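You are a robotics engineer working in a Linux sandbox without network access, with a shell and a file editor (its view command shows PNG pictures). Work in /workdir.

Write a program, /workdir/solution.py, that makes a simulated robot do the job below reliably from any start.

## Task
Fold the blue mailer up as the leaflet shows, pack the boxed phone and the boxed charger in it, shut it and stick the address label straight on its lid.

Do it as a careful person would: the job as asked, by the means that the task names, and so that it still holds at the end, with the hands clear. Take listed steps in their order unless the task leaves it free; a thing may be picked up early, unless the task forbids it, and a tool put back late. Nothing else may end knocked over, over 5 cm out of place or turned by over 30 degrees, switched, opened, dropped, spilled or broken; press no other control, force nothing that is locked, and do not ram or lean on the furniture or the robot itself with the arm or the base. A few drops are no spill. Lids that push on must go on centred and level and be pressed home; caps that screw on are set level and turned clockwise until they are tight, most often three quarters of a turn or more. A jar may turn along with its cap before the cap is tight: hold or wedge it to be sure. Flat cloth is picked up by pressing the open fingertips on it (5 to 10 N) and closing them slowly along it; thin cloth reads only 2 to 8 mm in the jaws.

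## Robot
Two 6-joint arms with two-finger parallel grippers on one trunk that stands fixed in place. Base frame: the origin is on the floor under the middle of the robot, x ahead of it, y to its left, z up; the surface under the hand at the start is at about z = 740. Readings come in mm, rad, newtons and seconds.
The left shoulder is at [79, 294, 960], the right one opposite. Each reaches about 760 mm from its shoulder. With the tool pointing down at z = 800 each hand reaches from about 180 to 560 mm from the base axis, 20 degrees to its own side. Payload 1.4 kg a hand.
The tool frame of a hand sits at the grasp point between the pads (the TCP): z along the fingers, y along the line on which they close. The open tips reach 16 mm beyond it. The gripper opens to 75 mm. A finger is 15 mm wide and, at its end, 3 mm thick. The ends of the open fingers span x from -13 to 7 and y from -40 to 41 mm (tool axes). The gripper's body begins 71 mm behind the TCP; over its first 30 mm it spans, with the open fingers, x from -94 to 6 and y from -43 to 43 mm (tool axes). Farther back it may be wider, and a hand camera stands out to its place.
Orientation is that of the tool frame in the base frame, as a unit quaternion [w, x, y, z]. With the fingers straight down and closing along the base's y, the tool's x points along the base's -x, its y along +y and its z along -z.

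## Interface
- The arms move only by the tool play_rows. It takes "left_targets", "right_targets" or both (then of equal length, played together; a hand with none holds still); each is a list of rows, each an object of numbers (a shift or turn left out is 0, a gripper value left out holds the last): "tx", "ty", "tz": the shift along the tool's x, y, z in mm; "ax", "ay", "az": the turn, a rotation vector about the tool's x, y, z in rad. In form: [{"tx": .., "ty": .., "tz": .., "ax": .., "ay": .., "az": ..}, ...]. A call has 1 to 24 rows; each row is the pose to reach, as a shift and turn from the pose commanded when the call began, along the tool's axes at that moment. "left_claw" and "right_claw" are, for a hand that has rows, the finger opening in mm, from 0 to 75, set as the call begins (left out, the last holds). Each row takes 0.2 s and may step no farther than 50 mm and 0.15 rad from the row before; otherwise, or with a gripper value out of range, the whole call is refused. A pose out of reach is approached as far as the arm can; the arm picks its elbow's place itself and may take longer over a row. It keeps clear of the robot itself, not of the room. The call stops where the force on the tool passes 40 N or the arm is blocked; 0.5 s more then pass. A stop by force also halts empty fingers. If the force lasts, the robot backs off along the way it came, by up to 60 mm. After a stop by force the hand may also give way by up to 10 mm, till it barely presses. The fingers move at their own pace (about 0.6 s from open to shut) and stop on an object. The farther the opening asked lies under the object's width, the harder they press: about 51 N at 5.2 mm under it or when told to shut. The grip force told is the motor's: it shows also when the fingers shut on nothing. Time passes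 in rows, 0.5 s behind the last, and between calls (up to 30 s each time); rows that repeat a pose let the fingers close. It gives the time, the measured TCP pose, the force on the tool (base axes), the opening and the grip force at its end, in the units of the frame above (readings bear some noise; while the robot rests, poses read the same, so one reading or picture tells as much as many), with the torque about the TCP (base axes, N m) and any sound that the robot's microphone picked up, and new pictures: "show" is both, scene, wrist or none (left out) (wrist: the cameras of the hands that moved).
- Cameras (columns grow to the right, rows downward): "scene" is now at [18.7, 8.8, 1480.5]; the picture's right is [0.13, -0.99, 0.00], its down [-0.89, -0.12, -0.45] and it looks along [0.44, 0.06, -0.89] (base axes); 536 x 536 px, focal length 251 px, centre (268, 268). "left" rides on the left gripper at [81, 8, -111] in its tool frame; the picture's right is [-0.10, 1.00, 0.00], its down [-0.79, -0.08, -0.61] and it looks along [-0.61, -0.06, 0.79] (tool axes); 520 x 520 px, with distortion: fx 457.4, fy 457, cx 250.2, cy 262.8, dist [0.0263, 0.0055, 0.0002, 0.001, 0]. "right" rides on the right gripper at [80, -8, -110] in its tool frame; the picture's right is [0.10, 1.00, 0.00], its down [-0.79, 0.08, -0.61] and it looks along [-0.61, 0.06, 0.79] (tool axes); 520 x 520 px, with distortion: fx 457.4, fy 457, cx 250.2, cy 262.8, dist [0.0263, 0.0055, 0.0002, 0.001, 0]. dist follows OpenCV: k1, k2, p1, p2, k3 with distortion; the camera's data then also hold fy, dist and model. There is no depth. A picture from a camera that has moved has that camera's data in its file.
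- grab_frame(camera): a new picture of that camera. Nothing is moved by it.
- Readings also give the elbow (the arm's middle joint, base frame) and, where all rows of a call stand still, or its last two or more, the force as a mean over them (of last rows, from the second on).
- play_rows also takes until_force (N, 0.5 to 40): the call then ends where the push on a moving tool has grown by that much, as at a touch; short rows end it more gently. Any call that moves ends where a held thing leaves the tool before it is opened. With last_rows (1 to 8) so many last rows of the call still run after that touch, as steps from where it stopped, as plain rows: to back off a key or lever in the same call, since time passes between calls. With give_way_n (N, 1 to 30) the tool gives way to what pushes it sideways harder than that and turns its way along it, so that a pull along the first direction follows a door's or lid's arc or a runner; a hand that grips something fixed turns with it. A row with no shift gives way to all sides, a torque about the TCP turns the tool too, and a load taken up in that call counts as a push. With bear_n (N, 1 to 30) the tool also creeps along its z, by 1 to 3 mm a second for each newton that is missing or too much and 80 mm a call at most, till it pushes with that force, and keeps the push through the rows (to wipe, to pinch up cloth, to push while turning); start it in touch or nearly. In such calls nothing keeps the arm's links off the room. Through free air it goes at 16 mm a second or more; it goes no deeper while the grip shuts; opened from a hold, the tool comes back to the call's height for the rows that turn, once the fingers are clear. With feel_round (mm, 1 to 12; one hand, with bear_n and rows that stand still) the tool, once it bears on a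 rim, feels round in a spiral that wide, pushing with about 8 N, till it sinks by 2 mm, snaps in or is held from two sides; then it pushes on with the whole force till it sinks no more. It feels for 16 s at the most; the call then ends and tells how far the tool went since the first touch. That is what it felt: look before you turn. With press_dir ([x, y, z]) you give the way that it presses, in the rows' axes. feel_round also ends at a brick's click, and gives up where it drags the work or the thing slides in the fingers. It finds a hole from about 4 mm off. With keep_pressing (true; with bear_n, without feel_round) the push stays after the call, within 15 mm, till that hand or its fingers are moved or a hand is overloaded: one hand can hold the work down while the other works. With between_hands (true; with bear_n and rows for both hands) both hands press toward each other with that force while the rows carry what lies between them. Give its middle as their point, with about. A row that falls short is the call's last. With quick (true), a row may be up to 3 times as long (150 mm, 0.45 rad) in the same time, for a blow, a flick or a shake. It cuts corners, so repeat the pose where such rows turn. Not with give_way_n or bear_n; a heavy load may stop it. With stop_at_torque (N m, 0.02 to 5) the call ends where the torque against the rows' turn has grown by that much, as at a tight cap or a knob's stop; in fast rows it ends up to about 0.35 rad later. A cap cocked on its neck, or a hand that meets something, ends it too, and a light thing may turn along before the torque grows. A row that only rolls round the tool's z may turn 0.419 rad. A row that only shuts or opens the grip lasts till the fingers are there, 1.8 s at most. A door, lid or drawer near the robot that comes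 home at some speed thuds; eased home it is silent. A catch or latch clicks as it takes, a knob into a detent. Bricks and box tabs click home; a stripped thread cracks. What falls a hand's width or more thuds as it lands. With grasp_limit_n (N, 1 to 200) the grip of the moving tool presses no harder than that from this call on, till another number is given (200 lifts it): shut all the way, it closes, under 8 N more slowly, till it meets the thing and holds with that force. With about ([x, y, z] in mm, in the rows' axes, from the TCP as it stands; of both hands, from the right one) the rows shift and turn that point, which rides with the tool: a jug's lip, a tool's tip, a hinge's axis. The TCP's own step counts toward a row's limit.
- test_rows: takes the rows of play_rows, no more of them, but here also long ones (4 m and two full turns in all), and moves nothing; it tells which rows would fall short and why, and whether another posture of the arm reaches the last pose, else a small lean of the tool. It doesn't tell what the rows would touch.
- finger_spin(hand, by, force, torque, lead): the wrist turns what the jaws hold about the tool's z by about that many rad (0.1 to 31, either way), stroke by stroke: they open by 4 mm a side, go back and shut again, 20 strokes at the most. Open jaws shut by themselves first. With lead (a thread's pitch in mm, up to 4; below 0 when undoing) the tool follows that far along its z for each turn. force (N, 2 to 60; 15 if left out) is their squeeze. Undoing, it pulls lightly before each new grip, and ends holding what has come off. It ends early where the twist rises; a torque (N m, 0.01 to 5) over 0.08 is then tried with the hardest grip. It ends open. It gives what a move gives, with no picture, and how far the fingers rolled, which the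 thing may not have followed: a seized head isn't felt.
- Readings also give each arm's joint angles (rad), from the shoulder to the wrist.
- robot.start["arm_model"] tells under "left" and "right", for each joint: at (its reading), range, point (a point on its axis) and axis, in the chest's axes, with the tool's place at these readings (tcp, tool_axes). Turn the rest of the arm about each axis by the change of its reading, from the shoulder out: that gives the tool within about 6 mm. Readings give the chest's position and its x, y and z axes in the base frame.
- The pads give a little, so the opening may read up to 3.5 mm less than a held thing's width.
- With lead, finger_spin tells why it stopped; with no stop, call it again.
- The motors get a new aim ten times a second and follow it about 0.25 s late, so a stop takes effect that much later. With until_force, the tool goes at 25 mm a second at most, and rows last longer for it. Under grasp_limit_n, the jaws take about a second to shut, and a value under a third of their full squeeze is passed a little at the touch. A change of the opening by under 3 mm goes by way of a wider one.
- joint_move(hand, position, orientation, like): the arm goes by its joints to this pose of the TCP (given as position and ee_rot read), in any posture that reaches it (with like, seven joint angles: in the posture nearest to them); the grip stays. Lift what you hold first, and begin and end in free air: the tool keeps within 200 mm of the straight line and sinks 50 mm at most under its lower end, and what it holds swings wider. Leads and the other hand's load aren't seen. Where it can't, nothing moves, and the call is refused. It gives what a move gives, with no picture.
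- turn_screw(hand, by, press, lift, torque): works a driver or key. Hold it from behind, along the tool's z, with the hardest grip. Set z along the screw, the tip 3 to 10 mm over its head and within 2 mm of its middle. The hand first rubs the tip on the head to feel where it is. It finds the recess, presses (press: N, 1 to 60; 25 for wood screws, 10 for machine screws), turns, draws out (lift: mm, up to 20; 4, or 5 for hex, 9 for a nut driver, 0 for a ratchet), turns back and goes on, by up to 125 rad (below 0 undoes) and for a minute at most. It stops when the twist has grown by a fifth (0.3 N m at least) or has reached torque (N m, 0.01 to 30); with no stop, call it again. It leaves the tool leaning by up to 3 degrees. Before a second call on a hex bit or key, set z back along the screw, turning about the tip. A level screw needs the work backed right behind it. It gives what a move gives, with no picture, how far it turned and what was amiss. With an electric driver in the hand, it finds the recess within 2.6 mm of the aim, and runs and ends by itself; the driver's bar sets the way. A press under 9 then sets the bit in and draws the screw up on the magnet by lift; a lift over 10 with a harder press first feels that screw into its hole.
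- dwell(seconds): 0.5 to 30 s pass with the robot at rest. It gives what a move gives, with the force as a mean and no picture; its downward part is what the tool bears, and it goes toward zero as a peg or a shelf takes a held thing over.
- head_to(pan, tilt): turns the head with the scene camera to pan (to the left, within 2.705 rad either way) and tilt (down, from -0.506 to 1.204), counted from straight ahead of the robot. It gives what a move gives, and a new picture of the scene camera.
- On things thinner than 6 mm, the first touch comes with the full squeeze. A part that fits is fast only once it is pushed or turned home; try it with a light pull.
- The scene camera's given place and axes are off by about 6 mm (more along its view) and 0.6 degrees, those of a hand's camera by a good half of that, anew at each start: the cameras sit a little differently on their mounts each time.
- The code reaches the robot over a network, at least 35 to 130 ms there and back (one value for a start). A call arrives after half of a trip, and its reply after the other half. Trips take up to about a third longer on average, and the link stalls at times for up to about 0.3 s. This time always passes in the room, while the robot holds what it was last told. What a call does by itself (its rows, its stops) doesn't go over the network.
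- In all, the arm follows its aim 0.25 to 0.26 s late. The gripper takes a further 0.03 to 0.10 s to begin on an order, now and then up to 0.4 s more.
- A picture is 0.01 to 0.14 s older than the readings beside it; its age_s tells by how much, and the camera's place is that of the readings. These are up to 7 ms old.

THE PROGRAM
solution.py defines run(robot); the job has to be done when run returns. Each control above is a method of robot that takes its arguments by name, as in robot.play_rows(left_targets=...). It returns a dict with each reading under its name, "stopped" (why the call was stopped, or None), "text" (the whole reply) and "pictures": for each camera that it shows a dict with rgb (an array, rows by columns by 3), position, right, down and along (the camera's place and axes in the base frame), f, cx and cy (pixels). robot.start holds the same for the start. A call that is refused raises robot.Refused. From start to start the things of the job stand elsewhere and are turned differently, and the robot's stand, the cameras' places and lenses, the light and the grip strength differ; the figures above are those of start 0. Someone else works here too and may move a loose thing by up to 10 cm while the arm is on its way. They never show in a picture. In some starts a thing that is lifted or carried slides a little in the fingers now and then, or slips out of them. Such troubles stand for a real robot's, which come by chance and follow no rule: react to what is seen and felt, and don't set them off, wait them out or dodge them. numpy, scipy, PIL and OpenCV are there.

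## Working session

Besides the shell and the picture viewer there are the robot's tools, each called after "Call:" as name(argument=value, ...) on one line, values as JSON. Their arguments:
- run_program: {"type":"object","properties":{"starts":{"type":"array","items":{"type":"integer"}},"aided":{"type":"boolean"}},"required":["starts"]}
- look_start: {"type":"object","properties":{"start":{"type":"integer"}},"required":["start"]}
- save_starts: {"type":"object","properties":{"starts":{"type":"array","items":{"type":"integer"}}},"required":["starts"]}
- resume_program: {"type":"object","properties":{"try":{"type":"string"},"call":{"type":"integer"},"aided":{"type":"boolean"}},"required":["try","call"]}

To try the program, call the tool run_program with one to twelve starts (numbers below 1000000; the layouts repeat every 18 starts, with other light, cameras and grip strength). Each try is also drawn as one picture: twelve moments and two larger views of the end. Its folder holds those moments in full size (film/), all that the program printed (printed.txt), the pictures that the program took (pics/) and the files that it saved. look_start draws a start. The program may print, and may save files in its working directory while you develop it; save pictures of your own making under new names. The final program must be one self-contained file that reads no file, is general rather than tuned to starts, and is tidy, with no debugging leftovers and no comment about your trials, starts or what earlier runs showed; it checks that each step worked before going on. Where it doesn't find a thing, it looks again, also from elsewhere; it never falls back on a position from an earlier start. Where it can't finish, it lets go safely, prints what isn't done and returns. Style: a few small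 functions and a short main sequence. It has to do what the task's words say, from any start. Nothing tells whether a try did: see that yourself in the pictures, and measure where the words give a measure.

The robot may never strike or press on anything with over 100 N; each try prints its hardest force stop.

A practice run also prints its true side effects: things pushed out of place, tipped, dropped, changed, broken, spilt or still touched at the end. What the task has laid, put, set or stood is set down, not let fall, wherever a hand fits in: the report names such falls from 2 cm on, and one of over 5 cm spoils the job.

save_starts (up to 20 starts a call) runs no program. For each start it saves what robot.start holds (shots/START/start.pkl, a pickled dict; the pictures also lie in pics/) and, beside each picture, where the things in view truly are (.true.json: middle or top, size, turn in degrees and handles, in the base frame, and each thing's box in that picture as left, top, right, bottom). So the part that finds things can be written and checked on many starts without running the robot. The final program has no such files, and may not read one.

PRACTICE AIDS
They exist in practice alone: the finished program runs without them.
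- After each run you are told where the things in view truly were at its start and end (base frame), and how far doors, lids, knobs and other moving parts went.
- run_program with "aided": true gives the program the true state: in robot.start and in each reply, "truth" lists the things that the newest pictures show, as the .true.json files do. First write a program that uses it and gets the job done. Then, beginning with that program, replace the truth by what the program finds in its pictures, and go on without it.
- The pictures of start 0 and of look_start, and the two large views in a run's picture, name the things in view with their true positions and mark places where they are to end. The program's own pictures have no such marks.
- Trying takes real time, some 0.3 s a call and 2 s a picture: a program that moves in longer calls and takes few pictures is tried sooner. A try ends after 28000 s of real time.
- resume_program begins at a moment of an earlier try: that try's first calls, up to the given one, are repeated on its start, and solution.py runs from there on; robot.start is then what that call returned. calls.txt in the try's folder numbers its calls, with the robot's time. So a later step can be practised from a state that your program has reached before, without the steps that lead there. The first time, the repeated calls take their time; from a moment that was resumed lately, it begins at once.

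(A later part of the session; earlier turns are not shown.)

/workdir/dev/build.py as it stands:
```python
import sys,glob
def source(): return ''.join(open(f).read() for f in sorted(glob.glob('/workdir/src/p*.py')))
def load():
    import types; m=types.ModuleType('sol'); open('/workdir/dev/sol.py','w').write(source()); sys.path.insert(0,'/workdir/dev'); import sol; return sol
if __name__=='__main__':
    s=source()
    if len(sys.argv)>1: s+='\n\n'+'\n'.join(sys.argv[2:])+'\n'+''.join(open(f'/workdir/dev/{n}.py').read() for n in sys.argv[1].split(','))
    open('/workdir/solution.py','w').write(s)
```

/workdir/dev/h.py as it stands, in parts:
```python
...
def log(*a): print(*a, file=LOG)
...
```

Call:
run_program(starts=[2,7,10,11], aided=true)

```text
start 2: the program ran to its end; ended at 783 s after 363 calls; force stops 0; side effects: pc mailer is still touched; picture: runs/083_start2/film.png
truly, at the start (base frame, mm): blue mailer middle [428.0, 134.0, 742.0], turned -73.0 degrees; boxed phone middle [393.0, -251.0, 749.0], turned -35.0 degrees; blue mailer inside top [431.0, 135.0, 743.0], turned -73.0 degrees; boxed charger middle [574.0, -226.0, 750.0], turned -20.0 degrees; address label middle [444.0, 425.0, 815.0], turned -80.0 degrees; blue mailer right front ear middle [382.0, 3.0, 741.0], turned to -0.0 degrees (shut 90.0, open 0.0); blue mailer left front ear middle [317.0, 218.0, 741.0], turned to -0.0 degrees (shut 90.0, open 0.0); blue mailer left outer wall middle [392.0, 253.0, 742.0], turned to -0.0 degrees (shut 90.0, open 0.0); blue mailer left wall top middle [382.0, 287.0, 742.0], turned to -0.0 degrees (shut 90.0, open 0.0); blue mailer front wall middle [348.0, 110.0, 741.0], turned to 0.0 degrees (shut 90.0, open 0.0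); blue mailer left inner wall middle [372.0, 319.0, 742.0], turned to -0.0 degrees (shut 90.0, open 0.0); blue mailer right inner wall middle [483.0, -52.0, 742.0], turned to -0.0 degrees (shut 90.0, open 0.0); blue mailer right wall top middle [473.0, -20.0, 742.0], turned to -0.0 degrees (shut 90.0, open 0.0); blue mailer right outer wall middle [463.0, 14.0, 742.0], turned to 0.0 degrees (shut 90.0, open 0.0); blue mailer left back ear middle [474.0, 265.0, 742.0], turned to 0.0 degrees (shut 90.0, open 0.0); blue mailer back wall middle [507.0, 157.0, 742.0], turned to -0.0 degrees (shut 90.0, open 0.0)
truly, at the end (base frame, mm): blue mailer middle [368.0, 35.0, 741.0], turned -95.0 degrees; boxed phone middle [391.0, -311.0, 749.0], turned -35.0 degrees; blue mailer inside top [372.0, 34.0, 743.0], turned -95.0 degrees; boxed charger middle [545.0, -199.0, 750.0], turned -22.0 degrees; address label middle [444.0, 425.0, 815.0], turned -80.0 degrees; blue mailer right front ear middle [322.0, -56.0, 776.0], turned to 79.4 degrees (shut 90.0, open 0.0); blue mailer front wall middle [308.0, 39.0, 772.0], turned to 75.0 degrees (shut 90.0, open 0.0); blue mailer right back ear middle [395.0, -61.0, 775.0], turned to 82.9 degrees (shut 90.0, open 0.0); blue mailer right outer wall middle [358.0, -90.0, 742.0], turned to 0.1 degrees (shut 90.0, open 0.0); blue mailer back wall middle [424.0, 30.0, 773.0], turned to 80.2 degrees (shut 90.0, open 0.0); blue mailer right wall top middle [355.0, -125.0, 742.0], turned to -0.2 degrees (shut 90.0, open 0.0); blue mailer lid middle [438.0, 29.0, 853.0], turned to 0.4 degrees (shut 90.0, open 0.0); blue mailer right lid wing middle [426.0, -75.0, 853.0], turned to 7.5 degrees (shut 90.0, open 0.0); blue mailer left front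 ear middle [338.0, 130.0, 776.0], turned to 82.2 degrees (shut 90.0, open 0.0); blue mailer left back ear middle [410.0, 125.0, 775.0], turned to 80.2 degrees (shut 90.0, open 0.0); blue mailer right inner wall middle [352.0, -159.0, 742.0], turned to 0.3 degrees (shut 90.0, open 0.0)
truly, parts that move: blue mailer right front ear turns from 90 (shut) to 0 (open) degrees: -0 at the start, -7.9 to 155.3 on the way, 79.4 at the end; blue mailer left front ear turns from 90 (shut) to 0 (open) degrees: -0 at the start, -7.9 to 161.1 on the way, 82.2 at the end; blue mailer left outer wall turns from 90 (shut) to 0 (open) degrees: -0 at the start, -0 to 0.8 on the way, 0.2 at the end; blue mailer left wall top turns from 90 (shut) to 0 (open) degrees: -0 at the start, -0.3 to -0 on the way, -0.2 at the end; blue mailer front wall turns from 90 (shut) to 0 (open) degrees: 0 at the start, 0 to 141.3 on the way, 75 at the end; blue mailer left inner wall turns from 90 (shut) to 0 (open) degrees: -0 at the start, -0.1 to 0.1 on the way, -0.1 at the end; blue mailer right inner wall turns from 90 (shut) to 0 (open) degrees: -0 at the start, -0 to 0.4 on the way, 0.3 at the end; blue mailer right wall top turns from 90 (shut) to 0 (open) degrees: -0 at the start, -0.4 to 0.1 on the way, -0.2 at the end
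start the left wall FAILED Trouble('start the left wall') 363 M[368 35 -4.6] rfe=79 lfe=82 F=75 lbe=80 B=80 rbe=83 rw=8 Tk=-2

start 7: the program ran to its end; ended at 830 s after 393 calls; force stops 0; side effects: pc mailer is still touched; picture: runs/083_start7/film.png
truly, at the start (base frame, mm): blue mailer middle [420.0, 10.0, 741.0], turned -79.0 degrees; boxed phone middle [402.0, -365.0, 749.0], turned 33.0 degrees; blue mailer inside top [424.0, 11.0, 743.0], turned -79.0 degrees; boxed charger middle [501.0, -314.0, 750.0], turned -18.0 degrees; address label middle [353.0, 388.0, 815.0], turned -109.0 degrees; blue mailer left front ear middle [320.0, 106.0, 741.0], turned to -0.0 degrees (shut 90.0, open 0.0); blue mailer left outer wall middle [398.0, 133.0, 741.0], turned to -0.0 degrees (shut 90.0, open 0.0); blue mailer front wall middle [339.0, -5.0, 741.0], turned to 0.0 degrees (shut 90.0, open 0.0); blue mailer left wall top middle [391.0, 167.0, 741.0], turned to -0.0 degrees (shut 90.0, open 0.0); blue mailer left inner wall middle [385.0, 200.0, 741.0], turned to -0.0 degrees (shut 90.0, open 0.0); blue mailer right front ear middle [361.0, -116.0, 741.0], turned to -0.0 degrees (shut 90.0, open 0.0); blue mailer left back ear middle [480.0, 136.0, 741.0], turned to 0.0 degrees (shut 90.0, open 0.0); blue mailer back wall middle [502.0, 25.0, 741.0], turned to -0.0 degrees (shut 90.0, open 0.0); blue mailer right outer wall middle [443.0, -113.0, 741.0], turned to -0.0 degrees (shut 90.0, open 0.0); blue mailer right wall top middle [450.0, -147.0, 741.0], turned to -0.0 degrees (shut 90.0, open 0.0); blue mailer right inner wall middle [456.0, -181.0, 741.0], turned to -0.0 degrees (shut 90.0, open 0.0)
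truly, at the end (base frame, mm): blue mailer middle [380.0, 9.0, 741.0], turned -92.0 degrees; boxed phone middle [402.0, -365.0, 749.0], turned 33.0 degrees; blue mailer inside top [384.0, 9.0, 743.0], turned -92.0 degrees; address label middle [353.0, 388.0, 815.0], turned -109.0 degrees; blue mailer right front ear middle [341.0, -83.0, 775.0], turned to 82.2 degrees (shut 90.0, open 0.0); blue mailer front wall middle [322.0, 11.0, 772.0], turned to 79.2 degrees (shut 90.0, open 0.0); blue mailer right back ear middle [415.0, -86.0, 777.0], turned to 81.0 degrees (shut 90.0, open 0.0); blue mailer right outer wall middle [375.0, -116.0, 742.0], turned to 0.0 degrees (shut 90.0, open 0.0); blue mailer back wall middle [440.0, 7.0, 772.0], turned to 73.8 degrees (shut 90.0, open 0.0); blue mailer right wall top middle [374.0, -151.0, 742.0], turned to -0.2 degrees (shut 90.0, open 0.0); blue mailer lid middle [463.0, 6.0, 850.0], turned to 0.0 degrees (shut 90.0, open 0.0); blue mailer left front ear middle [348.0, 103.0, 775.0], turned to 82.1 degrees (shut 90.0, open 0.0); blue mailer right lid wing middle [456.0, -99.0, 851.0], turned to 6.6 degrees (shut 90.0, open 0.0); blue mailer left back ear middle [422.0, 102.0, 777.0], turned to 78.9 degrees (shut 90.0, open 0.0); blue mailer right inner wall middle [373.0, -185.0, 742.0], turned to 0.2 degrees (shut 90.0, open 0.0); blue mailer left outer wall middle [384.0, 133.0, 750.0], turned to 16.3 degrees (shut 90.0, open 0.0)
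truly, parts that move: blue mailer left front ear turns from 90 (shut) to 0 (open) degrees: -0 at the start, -7.1 to 161 on the way, 82.1 at the end; blue mailer left outer wall turns from 90 (shut) to 0 (open) degrees: -0 at the start, -0 to 91.3 on the way, 16.3 at the end; blue mailer front wall turns from 90 (shut) to 0 (open) degrees: 0 at the start, 0 to 140.8 on the way, 79.2 at the end; blue mailer left wall top turns from 90 (shut) to 0 (open) degrees: -0 at the start, -0 to 65.2 on the way, 29.1 at the end; blue mailer left inner wall turns from 90 (shut) to 0 (open) degrees: -0 at the start, -0 to 122.7 on the way, 68.9 at the end; blue mailer right front ear turns from 90 (shut) to 0 (open) degrees: -0 at the start, -7.1 to 161 on the way, 82.2 at the end; blue mailer left back ear turns from 90 (shut) to 0 (open) degrees: 0 at the start, -19 to 153.8 on the way, 78.9 at the end; blue mailer back wall turns from 90 (shut) to 0 (open) degrees: -0 at the start, -0.4 to 144.8 on the way, 73.8 at the end
fold the left wall FAILED Trouble('fold the left wall') 393 M[380 9 -2.2] lfe=82 lo=16 F=79 lt=29 li=69 rfe=82 lbe=79 B=74 rbe=81 rw=7 lw=2

start 10: the program ran to its end; ended at 721 s after 342 calls; force stops 0; side effects: pc mailer is still touched; picture: runs/083_start10/film.png
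truly, at the start (base frame, mm): blue mailer middle [416.0, 26.0, 741.0], turned -72.0 degrees; boxed phone middle [413.0, -379.0, 749.0], turned -5.0 degrees; blue mailer inside top [420.0, 27.0, 743.0], turned -72.0 degrees; boxed charger middle [514.0, -248.0, 750.0], turned -82.0 degrees; address label middle [425.0, 374.0, 815.0], turned -102.0 degrees; blue mailer left front ear middle [303.0, 107.0, 741.0], turned to -0.0 degrees (shut 90.0, open 0.0); blue mailer left outer wall middle [377.0, 144.0, 741.0], turned to -0.0 degrees (shut 90.0, open 0.0); blue mailer right front ear middle [374.0, -107.0, 741.0], turned to -0.0 degrees (shut 90.0, open 0.0); blue mailer left wall top middle [366.0, 177.0, 741.0], turned to -0.0 degrees (shut 90.0, open 0.0); blue mailer front wall middle [337.0, 0.0, 741.0], turned to 0.0 degrees (shut 90.0, open 0.0); blue mailer left inner wall middle [355.0, 210.0, 741.0], turned to -0.0 degrees (shut 90.0, open 0.0); blue mailer left back ear middle [458.0, 158.0, 741.0], turned to 0.0 degrees (shut 90.0, open 0.0); blue mailer right outer wall middle [455.0, -93.0, 741.0], turned to -0.0 degrees (shut 90.0, open 0.0); blue mailer right wall top middle [466.0, -126.0, 741.0], turned to -0.0 degrees (shut 90.0, open 0.0); blue mailer right inner wall middle [477.0, -158.0, 741.0], turned to -0.0 degrees (shut 90.0, open 0.0); blue mailer back wall middle [495.0, 52.0, 741.0], turned to -0.0 degrees (shut 90.0, open 0.0)
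truly, at the end (base frame, mm): blue mailer middle [371.0, -3.0, 741.0], turned -94.0 degrees; boxed phone middle [413.0, -379.0, 749.0], turned -5.0 degrees; blue mailer inside top [375.0, -3.0, 743.0], turned -94.0 degrees; address label middle [425.0, 374.0, 815.0], turned -102.0 degrees; blue mailer right front ear middle [328.0, -94.0, 776.0], turned to 80.4 degrees (shut 90.0, open 0.0); blue mailer front wall middle [312.0, 1.0, 772.0], turned to 76.0 degrees (shut 90.0, open 0.0); blue mailer right back ear middle [400.0, -97.0, 775.0], turned to 83.5 degrees (shut 90.0, open 0.0); blue mailer back wall middle [428.0, -6.0, 773.0], turned to 78.9 degrees (shut 90.0, open 0.0); blue mailer right outer wall middle [363.0, -127.0, 742.0], turned to 0.0 degrees (shut 90.0, open 0.0); blue mailer right wall top middle [361.0, -162.0, 742.0], turned to -0.3 degrees (shut 90.0, open 0.0); blue mailer lid middle [444.0, -7.0, 852.0], turned to 0.2 degrees (shut 90.0, open 0.0); blue mailer right lid wing middle [435.0, -112.0, 853.0], turned to 4.4 degrees (shut 90.0, open 0.0); blue mailer left front ear middle [340.0, 93.0, 776.0], turned to 80.4 degrees (shut 90.0, open 0.0); blue mailer left back ear middle [412.0, 88.0, 775.0], turned to 81.5 degrees (shut 90.0, open 0.0); blue mailer right inner wall middle [359.0, -196.0, 742.0], turned to 0.2 degrees (shut 90.0, open 0.0); blue mailer left outer wall middle [379.0, 122.0, 742.0], turned to 0.3 degrees (shut 90.0, open 0.0)
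truly, parts that move: blue mailer left front ear turns from 90 (shut) to 0 (open) degrees: -0 at the start, -9.1 to 157.9 on the way, 80.4 at the end; blue mailer left outer wall turns from 90 (shut) to 0 (open) degrees: -0 at the start, -0 to 0.8 on the way, 0.3 at the end; blue mailer right front ear turns from 90 (shut) to 0 (open) degrees: -0 at the start, -9.1 to 158.1 on the way, 80.4 at the end; blue mailer left wall top turns from 90 (shut) to 0 (open) degrees: -0 at the start, -0.5 to 0.1 on the way, -0.2 at the end; blue mailer front wall turns from 90 (shut) to 0 (open) degrees: 0 at the start, 0 to 142 on the way, 76 at the end; blue mailer left inner wall turns from 90 (shut) to 0 (open) degrees: -0 at the start, -0.5 to 0.1 on the way, -0 at the end; blue mailer left back ear turns from 90 (shut) to 0 (open) degrees: 0 at the start, -19.6 to 158.8 on the way, 81.5 at the end; blue mailer right outer wall turns from 90 (shut) to 0 (open) degrees: -0 at the start, -0.7 to 1.1 on the way, 0 at the end
start the left wall FAILED Trouble('start the left wall') 342 M[371 -3 -3.7] lfe=80 rfe=80 F=76 lbe=82 B=79 rbe=84 rw=4 Tk=-3

start 11: the program ran to its end; ended at 1045 s after 521 calls; force stops 0; side effects: pc mailer is still touched; picture: runs/083_start11/film.png
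truly, at the start (base frame, mm): blue mailer middle [371.0, 120.0, 741.0], turned -117.0 degrees; boxed phone middle [282.0, -300.0, 749.0], turned 60.0 degrees; blue mailer inside top [374.0, 118.0, 743.0], turned -117.0 degrees; boxed charger middle [437.0, -247.0, 750.0], turned 45.0 degrees; address label middle [394.0, 444.0, 815.0], turned -105.0 degrees; blue mailer right inner wall middle [282.0, -52.0, 741.0], turned to -0.0 degrees (shut 90.0, open 0.0); blue mailer right wall top middle [297.0, -22.0, 741.0], turned to -0.0 degrees (shut 90.0, open 0.0); blue mailer right outer wall middle [313.0, 9.0, 741.0], turned to -0.0 degrees (shut 90.0, open 0.0); blue mailer right back ear middle [391.0, -18.0, 741.0], turned to 0.0 degrees (shut 90.0, open 0.0); blue mailer right lid wing middle [468.0, -49.0, 741.0], turned to 0.0 degrees (shut 90.0, open 0.0); blue mailer front wall middle [297.0, 158.0, 741.0], turned to 0.0 degrees (shut 90.0, open 0.0); blue mailer right front ear middle [247.0, 57.0, 741.0], turned to -0.0 degrees (shut 90.0, open 0.0); blue mailer left front ear middle [350.0, 257.0, 741.0], turned to -0.0 degrees (shut 90.0, open 0.0); blue mailer back wall middle [445.0, 82.0, 741.0], turned to -0.0 degrees (shut 90.0, open 0.0); blue mailer left outer wall middle [428.0, 231.0, 741.0], turned to -0.0 degrees (shut 90.0, open 0.0); blue mailer left wall top middle [444.0, 262.0, 741.0], turned to -0.0 degrees (shut 90.0, open 0.0)
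truly, at the end (base frame, mm): blue mailer middle [375.0, 76.0, 741.0], turned -100.0 degrees; boxed phone middle [282.0, -300.0, 749.0], turned 60.0 degrees; blue mailer inside top [379.0, 75.0, 743.0], turned -100.0 degrees; boxed charger middle [437.0, -277.0, 750.0], turned 45.0 degrees; address label middle [394.0, 444.0, 815.0], turned -105.0 degrees; blue mailer right front ear middle [322.0, -17.0, 775.0], turned to 63.4 degrees (shut 90.0, open 0.0); blue mailer front wall middle [319.0, 85.0, 772.0], turned to 79.3 degrees (shut 90.0, open 0.0); blue mailer right back ear middle [397.0, -22.0, 776.0], turned to 82.2 degrees (shut 90.0, open 0.0); blue mailer right outer wall middle [354.0, -47.0, 742.0], turned to 0.1 degrees (shut 90.0, open 0.0); blue mailer back wall middle [434.0, 66.0, 772.0], turned to 74.9 degrees (shut 90.0, open 0.0); blue mailer right wall top middle [349.0, -82.0, 742.0], turned to 0.6 degrees (shut 90.0, open 0.0); blue mailer right lid wing middle [435.0, -41.0, 851.0], turned to 6.5 degrees (shut 90.0, open 0.0); blue mailer lid middle [455.0, 62.0, 851.0], turned to 0.2 degrees (shut 90.0, open 0.0); blue mailer right inner wall middle [343.0, -115.0, 742.0], turned to 0.5 degrees (shut 90.0, open 0.0); blue mailer left front ear middle [356.0, 173.0, 775.0], turned to 81.7 degrees (shut 90.0, open 0.0); blue mailer left back ear middle [428.0, 161.0, 776.0], turned to 81.7 degrees (shut 90.0, open 0.0)
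truly, parts that move: blue mailer right inner wall turns from 90 (shut) to 0 (open) degrees: -0 at the start, -0.1 to 0.6 on the way, 0.5 at the end; blue mailer right wall top turns from 90 (shut) to 0 (open) degrees: -0 at the start, -0.5 to 0.7 on the way, 0.6 at the end; blue mailer right outer wall turns from 90 (shut) to 0 (open) degrees: -0 at the start, -0.9 to 11.6 on the way, 0.1 at the end; blue mailer right back ear turns from 90 (shut) to 0 (open) degrees: 0 at the start, -18.7 to 160.4 on the way, 82.2 at the end; blue mailer right lid wing turns from 90 (shut) to 0 (open) degrees: 0 at the start, 0 to 20.7 on the way, 6.5 at the end; blue mailer front wall turns from 90 (shut) to 0 (open) degrees: 0 at the start, 0 to 140.9 on the way, 79.3 at the end; blue mailer right front ear turns from 90 (shut) to 0 (open) degrees: -0 at the start, -7.2 to 158.7 on the way, 63.4 at the end; blue mailer left front ear turns from 90 (shut) to 0 (open) degrees: -0 at the start, -7.2 to 160.3 on the way, 81.7 at the end
fold the left wall FAILED Trouble('fold the left wall') 521 M[375 76 -9.4] rbe=82 rw=6 F=79 rfe=63 lfe=82 B=75 lo=37 lt=29 lbe=82 li=38
```

```bash
cd /workdir; cat > dev/ov.sh <<'EOF'
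#!/bin/bash
# ov.sh RUN : overview of all starts of a run
for d in /workdir/runs/$1_start*; do echo "--- ${d##*_}"; grep '===\|TROUBLE\| ! \|Error\|REFUSED' $d/log.txt | grep -v "now the measured one'\]" | sed -e 's/  */ /g; s/, real [0-9]*, cpu [0-9]*//; s/ (the readings are from after the stop)//; s/; the commanded pose is now the measured one//; s/, approached as far as the arm can//; s/=== //; s/call //; s/clock //; s/ the / /' | cut -c1-${2:-165}; done
EOF
bash dev/ov.sh 083
```

```text
--- start10
0 start front wall (54, 118) M[416 26 18.0] 
1 raise back wall (133, 247) M[372 9 -1.0] F=21
2 fold back wall (158, 302) M[374 3 -3.3] F=18 B=38
3 lift front wall (173, 337) M[374 3 -3.4] F=18 lbe=-6 B=79 rbe=-6
4 fold front wall (185, 360) M[374 3 -3.9] F=25 lbe=-6 B=65 rbe=-6
5 fold left front ear (203, 394) M[374 3 -3.7] F=80 lbe=-6 B=58 rbe=-6
6 fold right front ear (228, 451) M[373 2 -3.6] lfe=81 F=81 lbe=-6 B=58 rbe=-6
7 fold right back ear (261, 522) M[373 2 -3.7] lfe=80 rfe=81 F=81 lbe=-6 B=58 rbe=-6
8 fold left back ear (279, 572) M[373 2 -3.4] lfe=80 rfe=80 F=76 lbe=-6 B=79 rbe=84 rw=5 Tk=-3
9 start left wall (303, 635) M[372 1 -3.4] lfe=80 rfe=80 F=76 lbe=82 B=79 rbe=84 rw=5 Tk=-3
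stop start left wall FAILED Trouble('start the left wall') M[371 -3 -3.7] lfe=80 rfe=80 F=76 lbe=82 B=79 rbe=84 rw=4 Tk=-3
--- start11
0 start front wall (55, 121) M[371 120 -27.4] 
1 raise back wall (141, 277) M[369 42 1.0] F=23
2 fold back wall (176, 347) M[368 37 -0.7] F=16 B=37
3 lift front wall (191, 386) M[368 37 -0.5] rbe=-6 F=17 B=79 lbe=-6
4 fold front wall (204, 411) M[368 37 -0.7] rbe=-6 F=26 B=63 lbe=-6
5 fold left front ear (222, 445) M[368 37 -0.7] rbe=-6 F=76 B=58 lbe=-6
6 fold right front ear (245, 499) M[368 37 -0.6] rbe=-6 F=79 lfe=82 B=58 lbe=-6
7 fold right back ear (279, 569) M[369 37 -0.7] rbe=-6 F=79 rfe=81 lfe=82 B=58 lbe=-6
8 fold left back ear (298, 620) M[369 37 -0.6] rbe=83 rw=7 F=77 rfe=81 lfe=82 B=79 Tk=-3 lbe=-6
9 start left wall (322, 682) M[369 37 -0.5] rbe=83 rw=7 F=77 rfe=81 lfe=82 B=79 lbe=82
10 fold left wall (346, 733) M[368 37 -0.7] rbe=82 rw=7 F=77 rfe=81 lfe=82 B=79 lo=7 lt=12 lbe=82
 TROUBLE Trouble('stopped in row 4 (left hand): held thing left the tool')
 ! 398 ["left hand out of reach: row 4 (row 4: arm would meet the robot's body; short by 17.0 mm and 0.052 rad)"]
 TROUBLE Trouble('an arm could not reach')
stop fold left wall FAILED Trouble('fold the left wall') M[375 76 -9.4] rbe=82 rw=6 F=79 rfe=63 lfe=82 B=75 lo=37 lt=29 lbe=82 li=38
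--- start2
0 start front wall (55, 125) M[428 134 17.0] 
1 raise back wall (148, 297) M[364 38 -2.0] F=19
2 fold back wall (181, 364) M[366 34 -4.5] F=16 B=38
3 lift front wall (196, 399) M[366 34 -4.5] F=17 lbe=-7 B=80 rbe=-7
4 fold front wall (209, 425) M[367 34 -4.6] F=24 lbe=-7 B=63 rbe=-7
5 fold left front ear (227, 460) M[367 34 -4.4] F=77 lbe=-7 B=59 rbe=-7
6 fold right front ear (255, 523) M[367 34 -4.6] lfe=82 F=79 lbe=-6 B=59 rbe=-7
7 fold right back ear (285, 593) M[368 34 -4.6] rfe=80 lfe=82 F=80 lbe=-6 B=59 rbe=-6
8 fold left back ear (303, 643) M[368 35 -4.7] rfe=80 lfe=82 F=78 lbe=-6 B=80 rbe=83 rw=8 Tk=-3
9 start left wall (327, 706) M[368 35 -4.6] rfe=79 lfe=82 F=75 lbe=80 B=80 rbe=83 rw=8 Tk=-2
stop start left wall FAILED Trouble('start the left wall') M[368 35 -4.6] rfe=79 lfe=82 F=75 lbe=80 B=80 rbe=83 rw=8 Tk=-2
--- start7
0 start front wall (55, 125) M[420 10 11.0] 
1 raise back wall (130, 252) M[376 13 0.0] F=23
2 fold back wall (155, 308) M[379 9 -2.2] F=15 B=38
3 lift front wall (170, 343) M[379 9 -2.2] F=15 lbe=-6 B=79 rbe=-6
4 fold front wall (183, 368) M[381 9 -2.8] F=26 lbe=-6 B=65 rbe=-6
5 fold left front ear (201, 402) M[381 9 -2.9] F=75 lbe=-6 B=58 rbe=-6
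6 fold right front ear (224, 456) M[381 9 -3.0] lfe=82 F=79 lbe=-6 B=58 rbe=-6
7 fold right back ear (248, 513) M[381 9 -2.8] lfe=82 F=79 rfe=83 lbe=-5 B=58 rbe=-5
8 fold left back ear (266, 564) M[381 9 -2.8] lfe=82 F=74 rfe=82 lbe=-5 B=79 rbe=81 rw=7 Tk=-3
9 start left wall (290, 628) M[381 9 -2.8] lfe=82 F=74 rfe=82 lbe=79 B=79 rbe=81 rw=7 lw=2
10 fold left wall (302, 655) M[381 8 -2.8] lfe=82 lo=6 F=74 lt=14 rfe=82 lbe=79 B=79 rbe=81 rw=7 lw=2
stop fold left wall FAILED Trouble('fold the left wall') M[380 9 -2.2] lfe=82 lo=16 F=79 lt=29 li=69 rfe=82 lbe=79 B=74 rbe=81 rw=7 lw=2
```

```bash
cd /workdir; cat > dev/sl.sh <<'EOF'
#!/bin/bash
# sl.sh RUN START FROM_CALL TO_CALL 'angles regex' [drop regex]: compact log of a call range, with only some angles
awk -v a=$3 -v b=$4 '($1+0>=a && $1+0<=b) || ($1=="!" && $2+0>=a && $2+0<=b)' /workdir/runs/$1_start$2/log.txt | grep -v "${6:-/travel:\|/press:\|/lift:}" | python3 -c "
import sys,re
for l in sys.stdin:
    l=re.sub(r' +',' ',l.strip()).replace('[ ','[').replace(' ]',']').replace('step/','')
    l=re.sub(r' (\w+)=-?\d+',lambda m:m.group(0) if re.fullmatch('$5',m.group(1)) else '',l)
    l=re.sub(r'(-?\d+)\.(\d?)(?=[ \]])',lambda m:str(round(float(m.group(0)))),l)
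    print(l[:170])"
EOF
for s in 10 2; do bash dev/sl.sh 083 $s 304 365 'l[oti]' | grep start_side | head -12; done; bash dev/sl.sh 083 7 291 350 'l[oti]|F|B|l.e' ; bash dev/sl.sh 083 11 323 375 'l[oti]|F|B|l.e'
```

```text
307 start_side:1137 l [-19 236 5] e[1 1 -1] w0 g39 r6 | M[372 1 -4]
308 start_side:1138 l [-19 225 1] e[1 -1 1] w0 g40 r7 | M[372 -1 -4]
309 start_side:1139 l [-17 194 46] e[3 -24 2] w0 g39 r2 | M[372 -1 -3]
310 start_side:1140 l [-18 169 89] e[2 -21 -1] w0 g40 r4 | M[372 -1 -3]
311 start_side:1141 l [-21 241 27] e[-1 2 0] w0 g39 r8 | M[372 -1 -3]
320 start_side:1137 l [-22 237 5] e[-2 2 -1] w0 g36 r3 | M[371 -1 -4]
321 start_side:1138 l [-20 226 0] e[0 0 0] w0 g36 r8 | M[371 -2 -4]
322 start_side:1139 l [-19 194 46] e[1 -25 2] w0 g37 r2 | M[371 -2 -4]
323 start_side:1140 l [-19 169 90] e[1 -21 0] w0 g36 r5 | M[371 -2 -4]
324 start_side:1141 l [-21 241 27] e[-1 1 0] w0 g36 r4 | M[371 -2 -4]
333 start_side:1137 l [-20 236 6] e[0 1 0] w0 g38 r8 | M[371 -2 -4]
334 start_side:1138 l [-20 226 0] e[0 0 0] w0 g37 r11 | M[371 -2 -4]
330 start_side:1137 l [-17 237 4] e[3 2 -2] w0 g41 r5 | M[368 35 -5]
331 start_side:1138 l [-19 226 1] e[1 0 1] w0 g41 r9 | M[368 35 -5]
332 start_side:1139 l [-20 192 47] e[0 -26 3] w0 g41 r7 | M[368 35 -5]
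333 start_side:1140 l [-19 167 89] e[1 -22 -1] w0 g41 r4 | M[368 35 -5]
334 start_side:1141 l [-22 239 26] e[-2 0 -1] w0 g41 r6 | M[368 35 -5]
342 start_side:1137 l [-17 235 6] e[3 0 0] w0 g40 r4 | M[368 35 -5]
343 start_side:1138 l [-19 226 1] e[1 0 1] w0 g41 r7 | M[368 35 -5]
344 start_side:1139 l [-19 193 45] e[1 -26 1] w0 g40 r3 | M[368 35 -5]
345 start_side:1140 l [-19 168 89] e[1 -22 -1] w0 g41 r3 | M[368 35 -5]
346 start_side:1141 l [-22 238 25] e[-2 -2 -2] w0 g41 r5 | M[368 35 -5]
354 start_side:1137 l [-21 236 4] e[-1 1 -2] w0 g37 r7 | M[368 35 -5]
355 start_side:1138 l [-21 226 0] e[-1 0 0] w0 g37 r8 | M[368 35 -5]
294 start_side:1137 l [-20 236 5] e[0 1 -1] w0 g40 r5 | M[381 9 -3] lfe=82 F=74 lbe=79 B=79
295 start_side:1138 l [-20 226 1] e[0 -1 1] w0 g40 r9 | M[381 9 -3] lfe=82 F=74 lbe=79 B=79
296 start_side:1139 l [-20 214 46] e[0 -4 2] w0 g40 r6 | M[381 9 -3] lfe=82 lo=7 F=74 lt=14 li=14 lbe=79 B=79
297 start_side:1140 l [-21 181 86] e[-1 -9 -4] w0 g40 r4 | M[381 8 -3] lfe=82 lo=21 F=74 lt=34 li=14 lbe=79 B=79
298 start_side:1141 l [-21 240 27] e[-1 1 0] w0 g40 r8 | M[381 8 -3] lfe=82 lo=6 F=74 lt=14 lbe=79 B=79
302 TRACK ['s', 'l'] err [0 -1 0] lo:3/6 lt:14/14 rw:0/7 (1.2s)
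306 fold_side:1156 l [-17 234 6] e[-1 -1 -1] w0 g43 r4 | M[381 8 -3] lfe=82 lo=6 F=74 lt=14 lbe=79 B=79
307 fold_side:1157 l [-16 221 9] e[0 -4 2] w0 g42 r6 | M[381 8 -3] lfe=82 F=74 lt=22 li=6 lbe=79 B=79
308 fold_side:1158 l [-14 181 82] e[2 -6 1] w0 g43 r8 | M[381 8 -3] lfe=82 lo=23 F=74 lt=34 li=12 lbe=79 B=79
309 fold_side:1159 l [-15 88 105] e[1 -4 0] w0 g43 r8 | M[381 8 -3] lfe=87 lo=82 F=74 lt=27 li=7 lbe=87 B=76
310 fold_side:1162 l [-16 96 95] e[0 -3 3] w60 g0 r4 | M[381 8 -3] lfe=92 lo=91 F=74 lt=32 li=10 lbe=92 B=76
311 fold_side:1163 l [-17 80 60] e[-1 0 -2] w60 g0 r5 | M[381 8 -3] lfe=97 lo=91 F=74 lt=57 li=39 lbe=96 B=77
312 fold_side:1164 l [-19 80 27] e[-3 -2 -2] w60 g0 r5 | M[381 8 -3] lfe=89 lo=88 F=74 lt=65 li=72 lbe=89 B=77
313 fold_side:1165 l [-18 84 27] e[-2 0 -3] w24 g4 r5 | M[381 8 -3] lfe=89 lo=89 F=74 lt=57 li=103 lbe=89 B=77
314 fold_side/seat_wall:1173 l [-18 91 28] e[-2 1 -2] w8 g42 r4 | M[381 8 -3] lfe=90 lo=90 F=74 lt=57 li=122 lbe=90 B=77
315 fold_side/seat_wall:1177 l [-18 88 28] e[-2 -2 -2] w16 g8 r4 | M[381 8 -3] lfe=90 lo=90 F=75 lt=48 li=121 lbe=90 B=77
316 fold_side/seat_wall:1178 l [-18 89 28] e[-2 -1 -2] w13 g15 r5 | M[381 8 -3] lfe=90 lo=90 F=75 lt=50 li=122 lbe=90 B=77
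317 fold_side/seat_wall:1180 l [-22 94 17] e[-6 4 -7] w10 g16 r19 | M[381 8 -3] lfe=90 lo=90 F=75 lt=55 li=122 lbe=90 B=77
318 fold_side/seat_wall:1181 l [-18 91 19] e[4 -3 2] w8 g26 r5 | M[381 8 -3] lfe=90 lo=90 F=76 lt=56 li=123 lbe=90 B=78
319 fold_side/seat_wall:1177 l [-18 88 22] e[-2 -2 -8] w14 g7 r8 | M[381 9 -3] lfe=90 lo=90 F=76 lt=50 li=122 lbe=90 B=78
320 fold_side/seat_wall:1178 l [-20 91 22] e[-4 1 -8] w9 g23 r8 | M[381 9 -2] lfe=90 lo=90 F=76 lt=56 li=123 lbe=90 B=78
321 fold_side/seat_wall:1180 l [-27 95 16] e[-11 5 -8] w8 g22 r23 | M[379 9 -2] lfe=90 lo=90 F=77 lt=58 li=122 lbe=90 B=78
322 fold_side/seat_wall:1181 l [-22 92 19] e[5 -3 4] w8 g22 r7 | M[379 9 -2] lfe=90 lo=90 F=77 lt=58 li=122 lbe=90 B=78
323 fold_side/seat_wall:1177 l [-22 89 22] e[-6 -1 -8] w14 g4 r7 | M[379 9 -2] lfe=90 lo=90 F=77 lt=52 li=121 lbe=90 B=78
324 fold_side/seat_wall:1178 l [-22 91 23] e[-6 1 -7] w8 g34 r8 | M[380 9 -2] lfe=90 lo=90 F=78 lt=57 li=122 lbe=90 B=78
325 fold_side/seat_wall:1180 l [-27 95 18] e[-11 5 -6] w8 g34 r25 | M[380 9 -2] lfe=90 lo=90 F=78 lt=58 li=122 lbe=90 B=78
326 fold_side/seat_wall:1181 l [-22 92 22] e[5 -3 4] w8 g34 r6 | M[380 9 -2] lfe=90 lo=90 F=78 lt=58 li=122 lbe=90 B=79
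327 fold_side/seat_wall:1182 l [-20 89 22] e[1 -3 1] w22 g1 r2 | M[380 9 -2] lfe=90 lo=90 F=78 lt=50 li=117 lbe=90 B=79
328 fold_side/seat_wall:1183 l [-36 91 80] e[0 1 2] w22 g0 r3 | M[379 9 -2] lfe=82 lo=57 F=78 lt=33 li=75 lbe=80 B=79
333 TRACK ['s', 'l'] err [0 -2 0] lo:76/51 lt:-7/32 li:94/73 rw:0/7 (1.4s)
336 fold_side:1156 l [-15 170 99] e[1 -2 0] w0 g43 r6 | M[379 9 -2] lfe=82 lo=51 F=78 lt=32 li=73 lbe=79 B=78
337 fold_side:1157 l [-15 154 99] e[1 -7 0] w0 g43 r5 | M[379 9 -2] lfe=82 lo=51 F=78 lt=32 li=73 lbe=79 B=78
338 fold_side:1158 l [-17 124 107] e[-1 -8 0] w0 g43 r6 | M[379 9 -2] lfe=82 lo=51 F=78 lt=32 li=73 lbe=79 B=78
339 fold_side:1159 l [-16 85 105] e[0 -7 0] w0 g43 r6 | M[379 9 -2] lfe=82 lo=51 F=78 lt=32 li=73 lbe=79 B=78
340 fold_side:1162 l [-18 96 94] e[-2 -3 1] w61 g0 r5 | M[379 9 -2] lfe=82 lo=51 F=78 lt=32 li=73 lbe=79 B=78
341 fold_side:1163 l [-22 84 73] e[-6 4 10] w61 g0 r18 | M[379 9 -2] lfe=82 lo=50 F=78 lt=44 li=73 lbe=77 B=79
342 fold_side:1164 l [-22 106 30] e[-6 25 0] w61 g2 r4 | M[380 9 -2] lfe=82 lo=9 F=78 lt=58 li=90 lbe=79 B=83
343 fold_side:1165 l [-19 94 29] e[-3 10 -1] w24 g0 r7 | M[380 9 -2] lfe=83 lo=9 F=76 lt=52 li=111 lbe=83 B=75
344 fold_side/seat_wall:1173 l [-18 94 31] e[-2 4 1] w7 g1 r3 | M[380 9 -2] lfe=86 lo=15 F=75 lt=52 li=111 lbe=86 B=74
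345 fold_side/seat_wall:1177 l [-18 94 31] e[-2 4 1] w14 g0 r3 | M[380 9 -2] lfe=85 lo=13 F=75 lt=51 li=112 lbe=85 B=74
346 fold_side/seat_wall:1178 l [-17 92 32] e[-1 2 2] w3 g27 r3 | M[380 9 -2] lfe=90 lo=17 F=74 lt=32 li=73 lbe=79 B=74
347 fold_side/seat_wall:1180 l [-12 95 14] e[4 5 -10] w2 g15 r17 | M[380 9 -2] lfe=89 lo=17 F=93 lt=32 li=73 lbe=79 B=74
348 fold_side/seat_wall:1181 l [-6 93 17] e[7 -2 3] w2 g15 r7 | M[380 9 -2] lfe=89 lo=17 F=93 lt=32 li=73 lbe=79 B=74
349 fold_side/seat_wall:1177 l [-16 90 30] e[0 0 0] w14 g0 r3 | M[380 9 -2] lfe=86 lo=17 F=78 lt=32 li=73 lbe=79 B=74
350 fold_side/seat_wall:1178 l [-16 92 31] e[0 2 1] w2 g19 r2 | M[380 9 -2] lfe=90 lo=17 F=78 lt=32 li=73 lbe=79 B=74
325 start_side:1137 l [-21 236 6] e[-1 1 0] w0 g42 r4 | M[369 37 -1] F=77 lfe=82 B=79 lbe=82
326 start_side:1138 l [-21 225 2] e[-1 -1 2] w0 g42 r7 | M[369 37 0] F=77 lfe=82 B=79 lbe=82
327 start_side:1139 l [-18 193 46] e[2 -25 2] w0 g42 r2 | M[369 37 0] F=77 lfe=82 B=79 lbe=82
328 start_side:1140 l [-18 169 90] e[2 -21 0] w0 g42 r3 | M[369 37 0] F=77 lfe=82 B=79 lbe=82
329 start_side:1141 l [-25 240 25] e[-5 0 -2] w0 g42 r3 | M[368 37 0] F=77 lfe=82 B=79 lbe=82
334 TRACK ['s', 'l'] err [1 -2 0] rw:0/7 lo:-6/0 lt:11/-0 (0.7s)
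337 start_side:1137 l [-20 236 6] e[0 1 0] w0 g43 r4 | M[368 37 0] F=77 lfe=82 B=79 lbe=82
338 start_side:1138 l [-21 225 2] e[-1 -1 2] w0 g42 r7 | M[368 37 0] F=77 lfe=82 B=79 lbe=82
339 start_side:1139 l [-21 214 46] e[-1 -4 1] w0 g43 r5 | M[368 37 -1] F=77 lfe=82 B=79 lo=7 lt=14 lbe=82 li=13
340 start_side:1140 l [-21 182 89] e[-1 -8 -1] w0 g43 r3 | M[368 37 -1] F=77 lfe=82 B=79 lo=24 lt=29 lbe=82 li=15
341 start_side:1141 l [-24 242 27] e[-4 2 0] w0 g43 r3 | M[368 37 -1] F=77 lfe=82 B=79 lo=7 lt=12 lbe=82
346 TRACK ['s', 'l'] err [1 -1 0] rw:0/7 lo:6/7 lt:3/12 (1.0s)
350 fold_side:1156 l [-18 236 3] e[-2 1 -1] w0 g42 r6 | M[368 37 -1] F=77 lfe=82 B=79 lo=7 lt=12 lbe=82
351 fold_side:1157 l [-17 221 5] e[-1 -4 0] w0 g42 r5 | M[368 37 -1] F=77 lfe=82 B=79 lt=20 lbe=82 li=7
352 fold_side:1158 l [-16 182 83] e[0 -6 4] w0 g42 r5 | M[368 37 -1] F=77 lfe=82 B=79 lo=27 lt=27 lbe=82 li=12
353 fold_side:1159 l [-16 88 106] e[0 -4 1] w0 g42 r5 | M[368 37 -1] F=76 lfe=88 B=78 lo=85 lt=22 lbe=88 li=7
354 fold_side:1162 l [-15 95 97] e[1 -4 5] w60 g0 r3 | M[368 37 -1] F=76 lfe=94 B=78 lo=91 lt=30 lbe=95 li=12
355 fold_side:1163 l [-16 78 63] e[0 -2 1] w60 g0 r7 | M[368 37 -1] F=76 lfe=96 B=78 lo=91 lt=60 lbe=95 li=31
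356 fold_side:1164 l [-18 80 28] e[-2 -2 -1] w60 g0 r6 | M[368 37 -1] F=76 lfe=93 B=78 lo=90 lt=67 lbe=92 li=70
! 357 ['stopped in row 4 (left hand): the held thing left the tool; the commanded pose is now the measured one']
357 fold_side:1165 l [-17 85 28] e[0 0 0] w27 g1 r3 | M[368 39 -1] F=76 lfe=89 B=78 lo=89 lt=59 lbe=89 li=98
358 let_go/let_go:1531 l [-16 82 33] e[1 -3 2] w35 g0 r4 | M[369 38 -1] F=76 lfe=89 B=78 lo=88 lt=56 lbe=89 li=92
359 let_go/let_go:1529 r [-14 -40 4] e[-3 -4 -3] w0 g43 r9 | M[369 38 -1] F=76 lfe=89 B=78 lo=88 lt=56 lbe=89 li=92
368 TRACK ['s', 'l', 'r'] err [0 -1 0] rw:0/7 lo:76/49 lt:40/34 li:128/51 (2.0s)
371 TRACK ['s', 'r'] err [0 0 0] rw:0/7 lo:74/49 lt:41/34 li:129/51 (0.5s)
```

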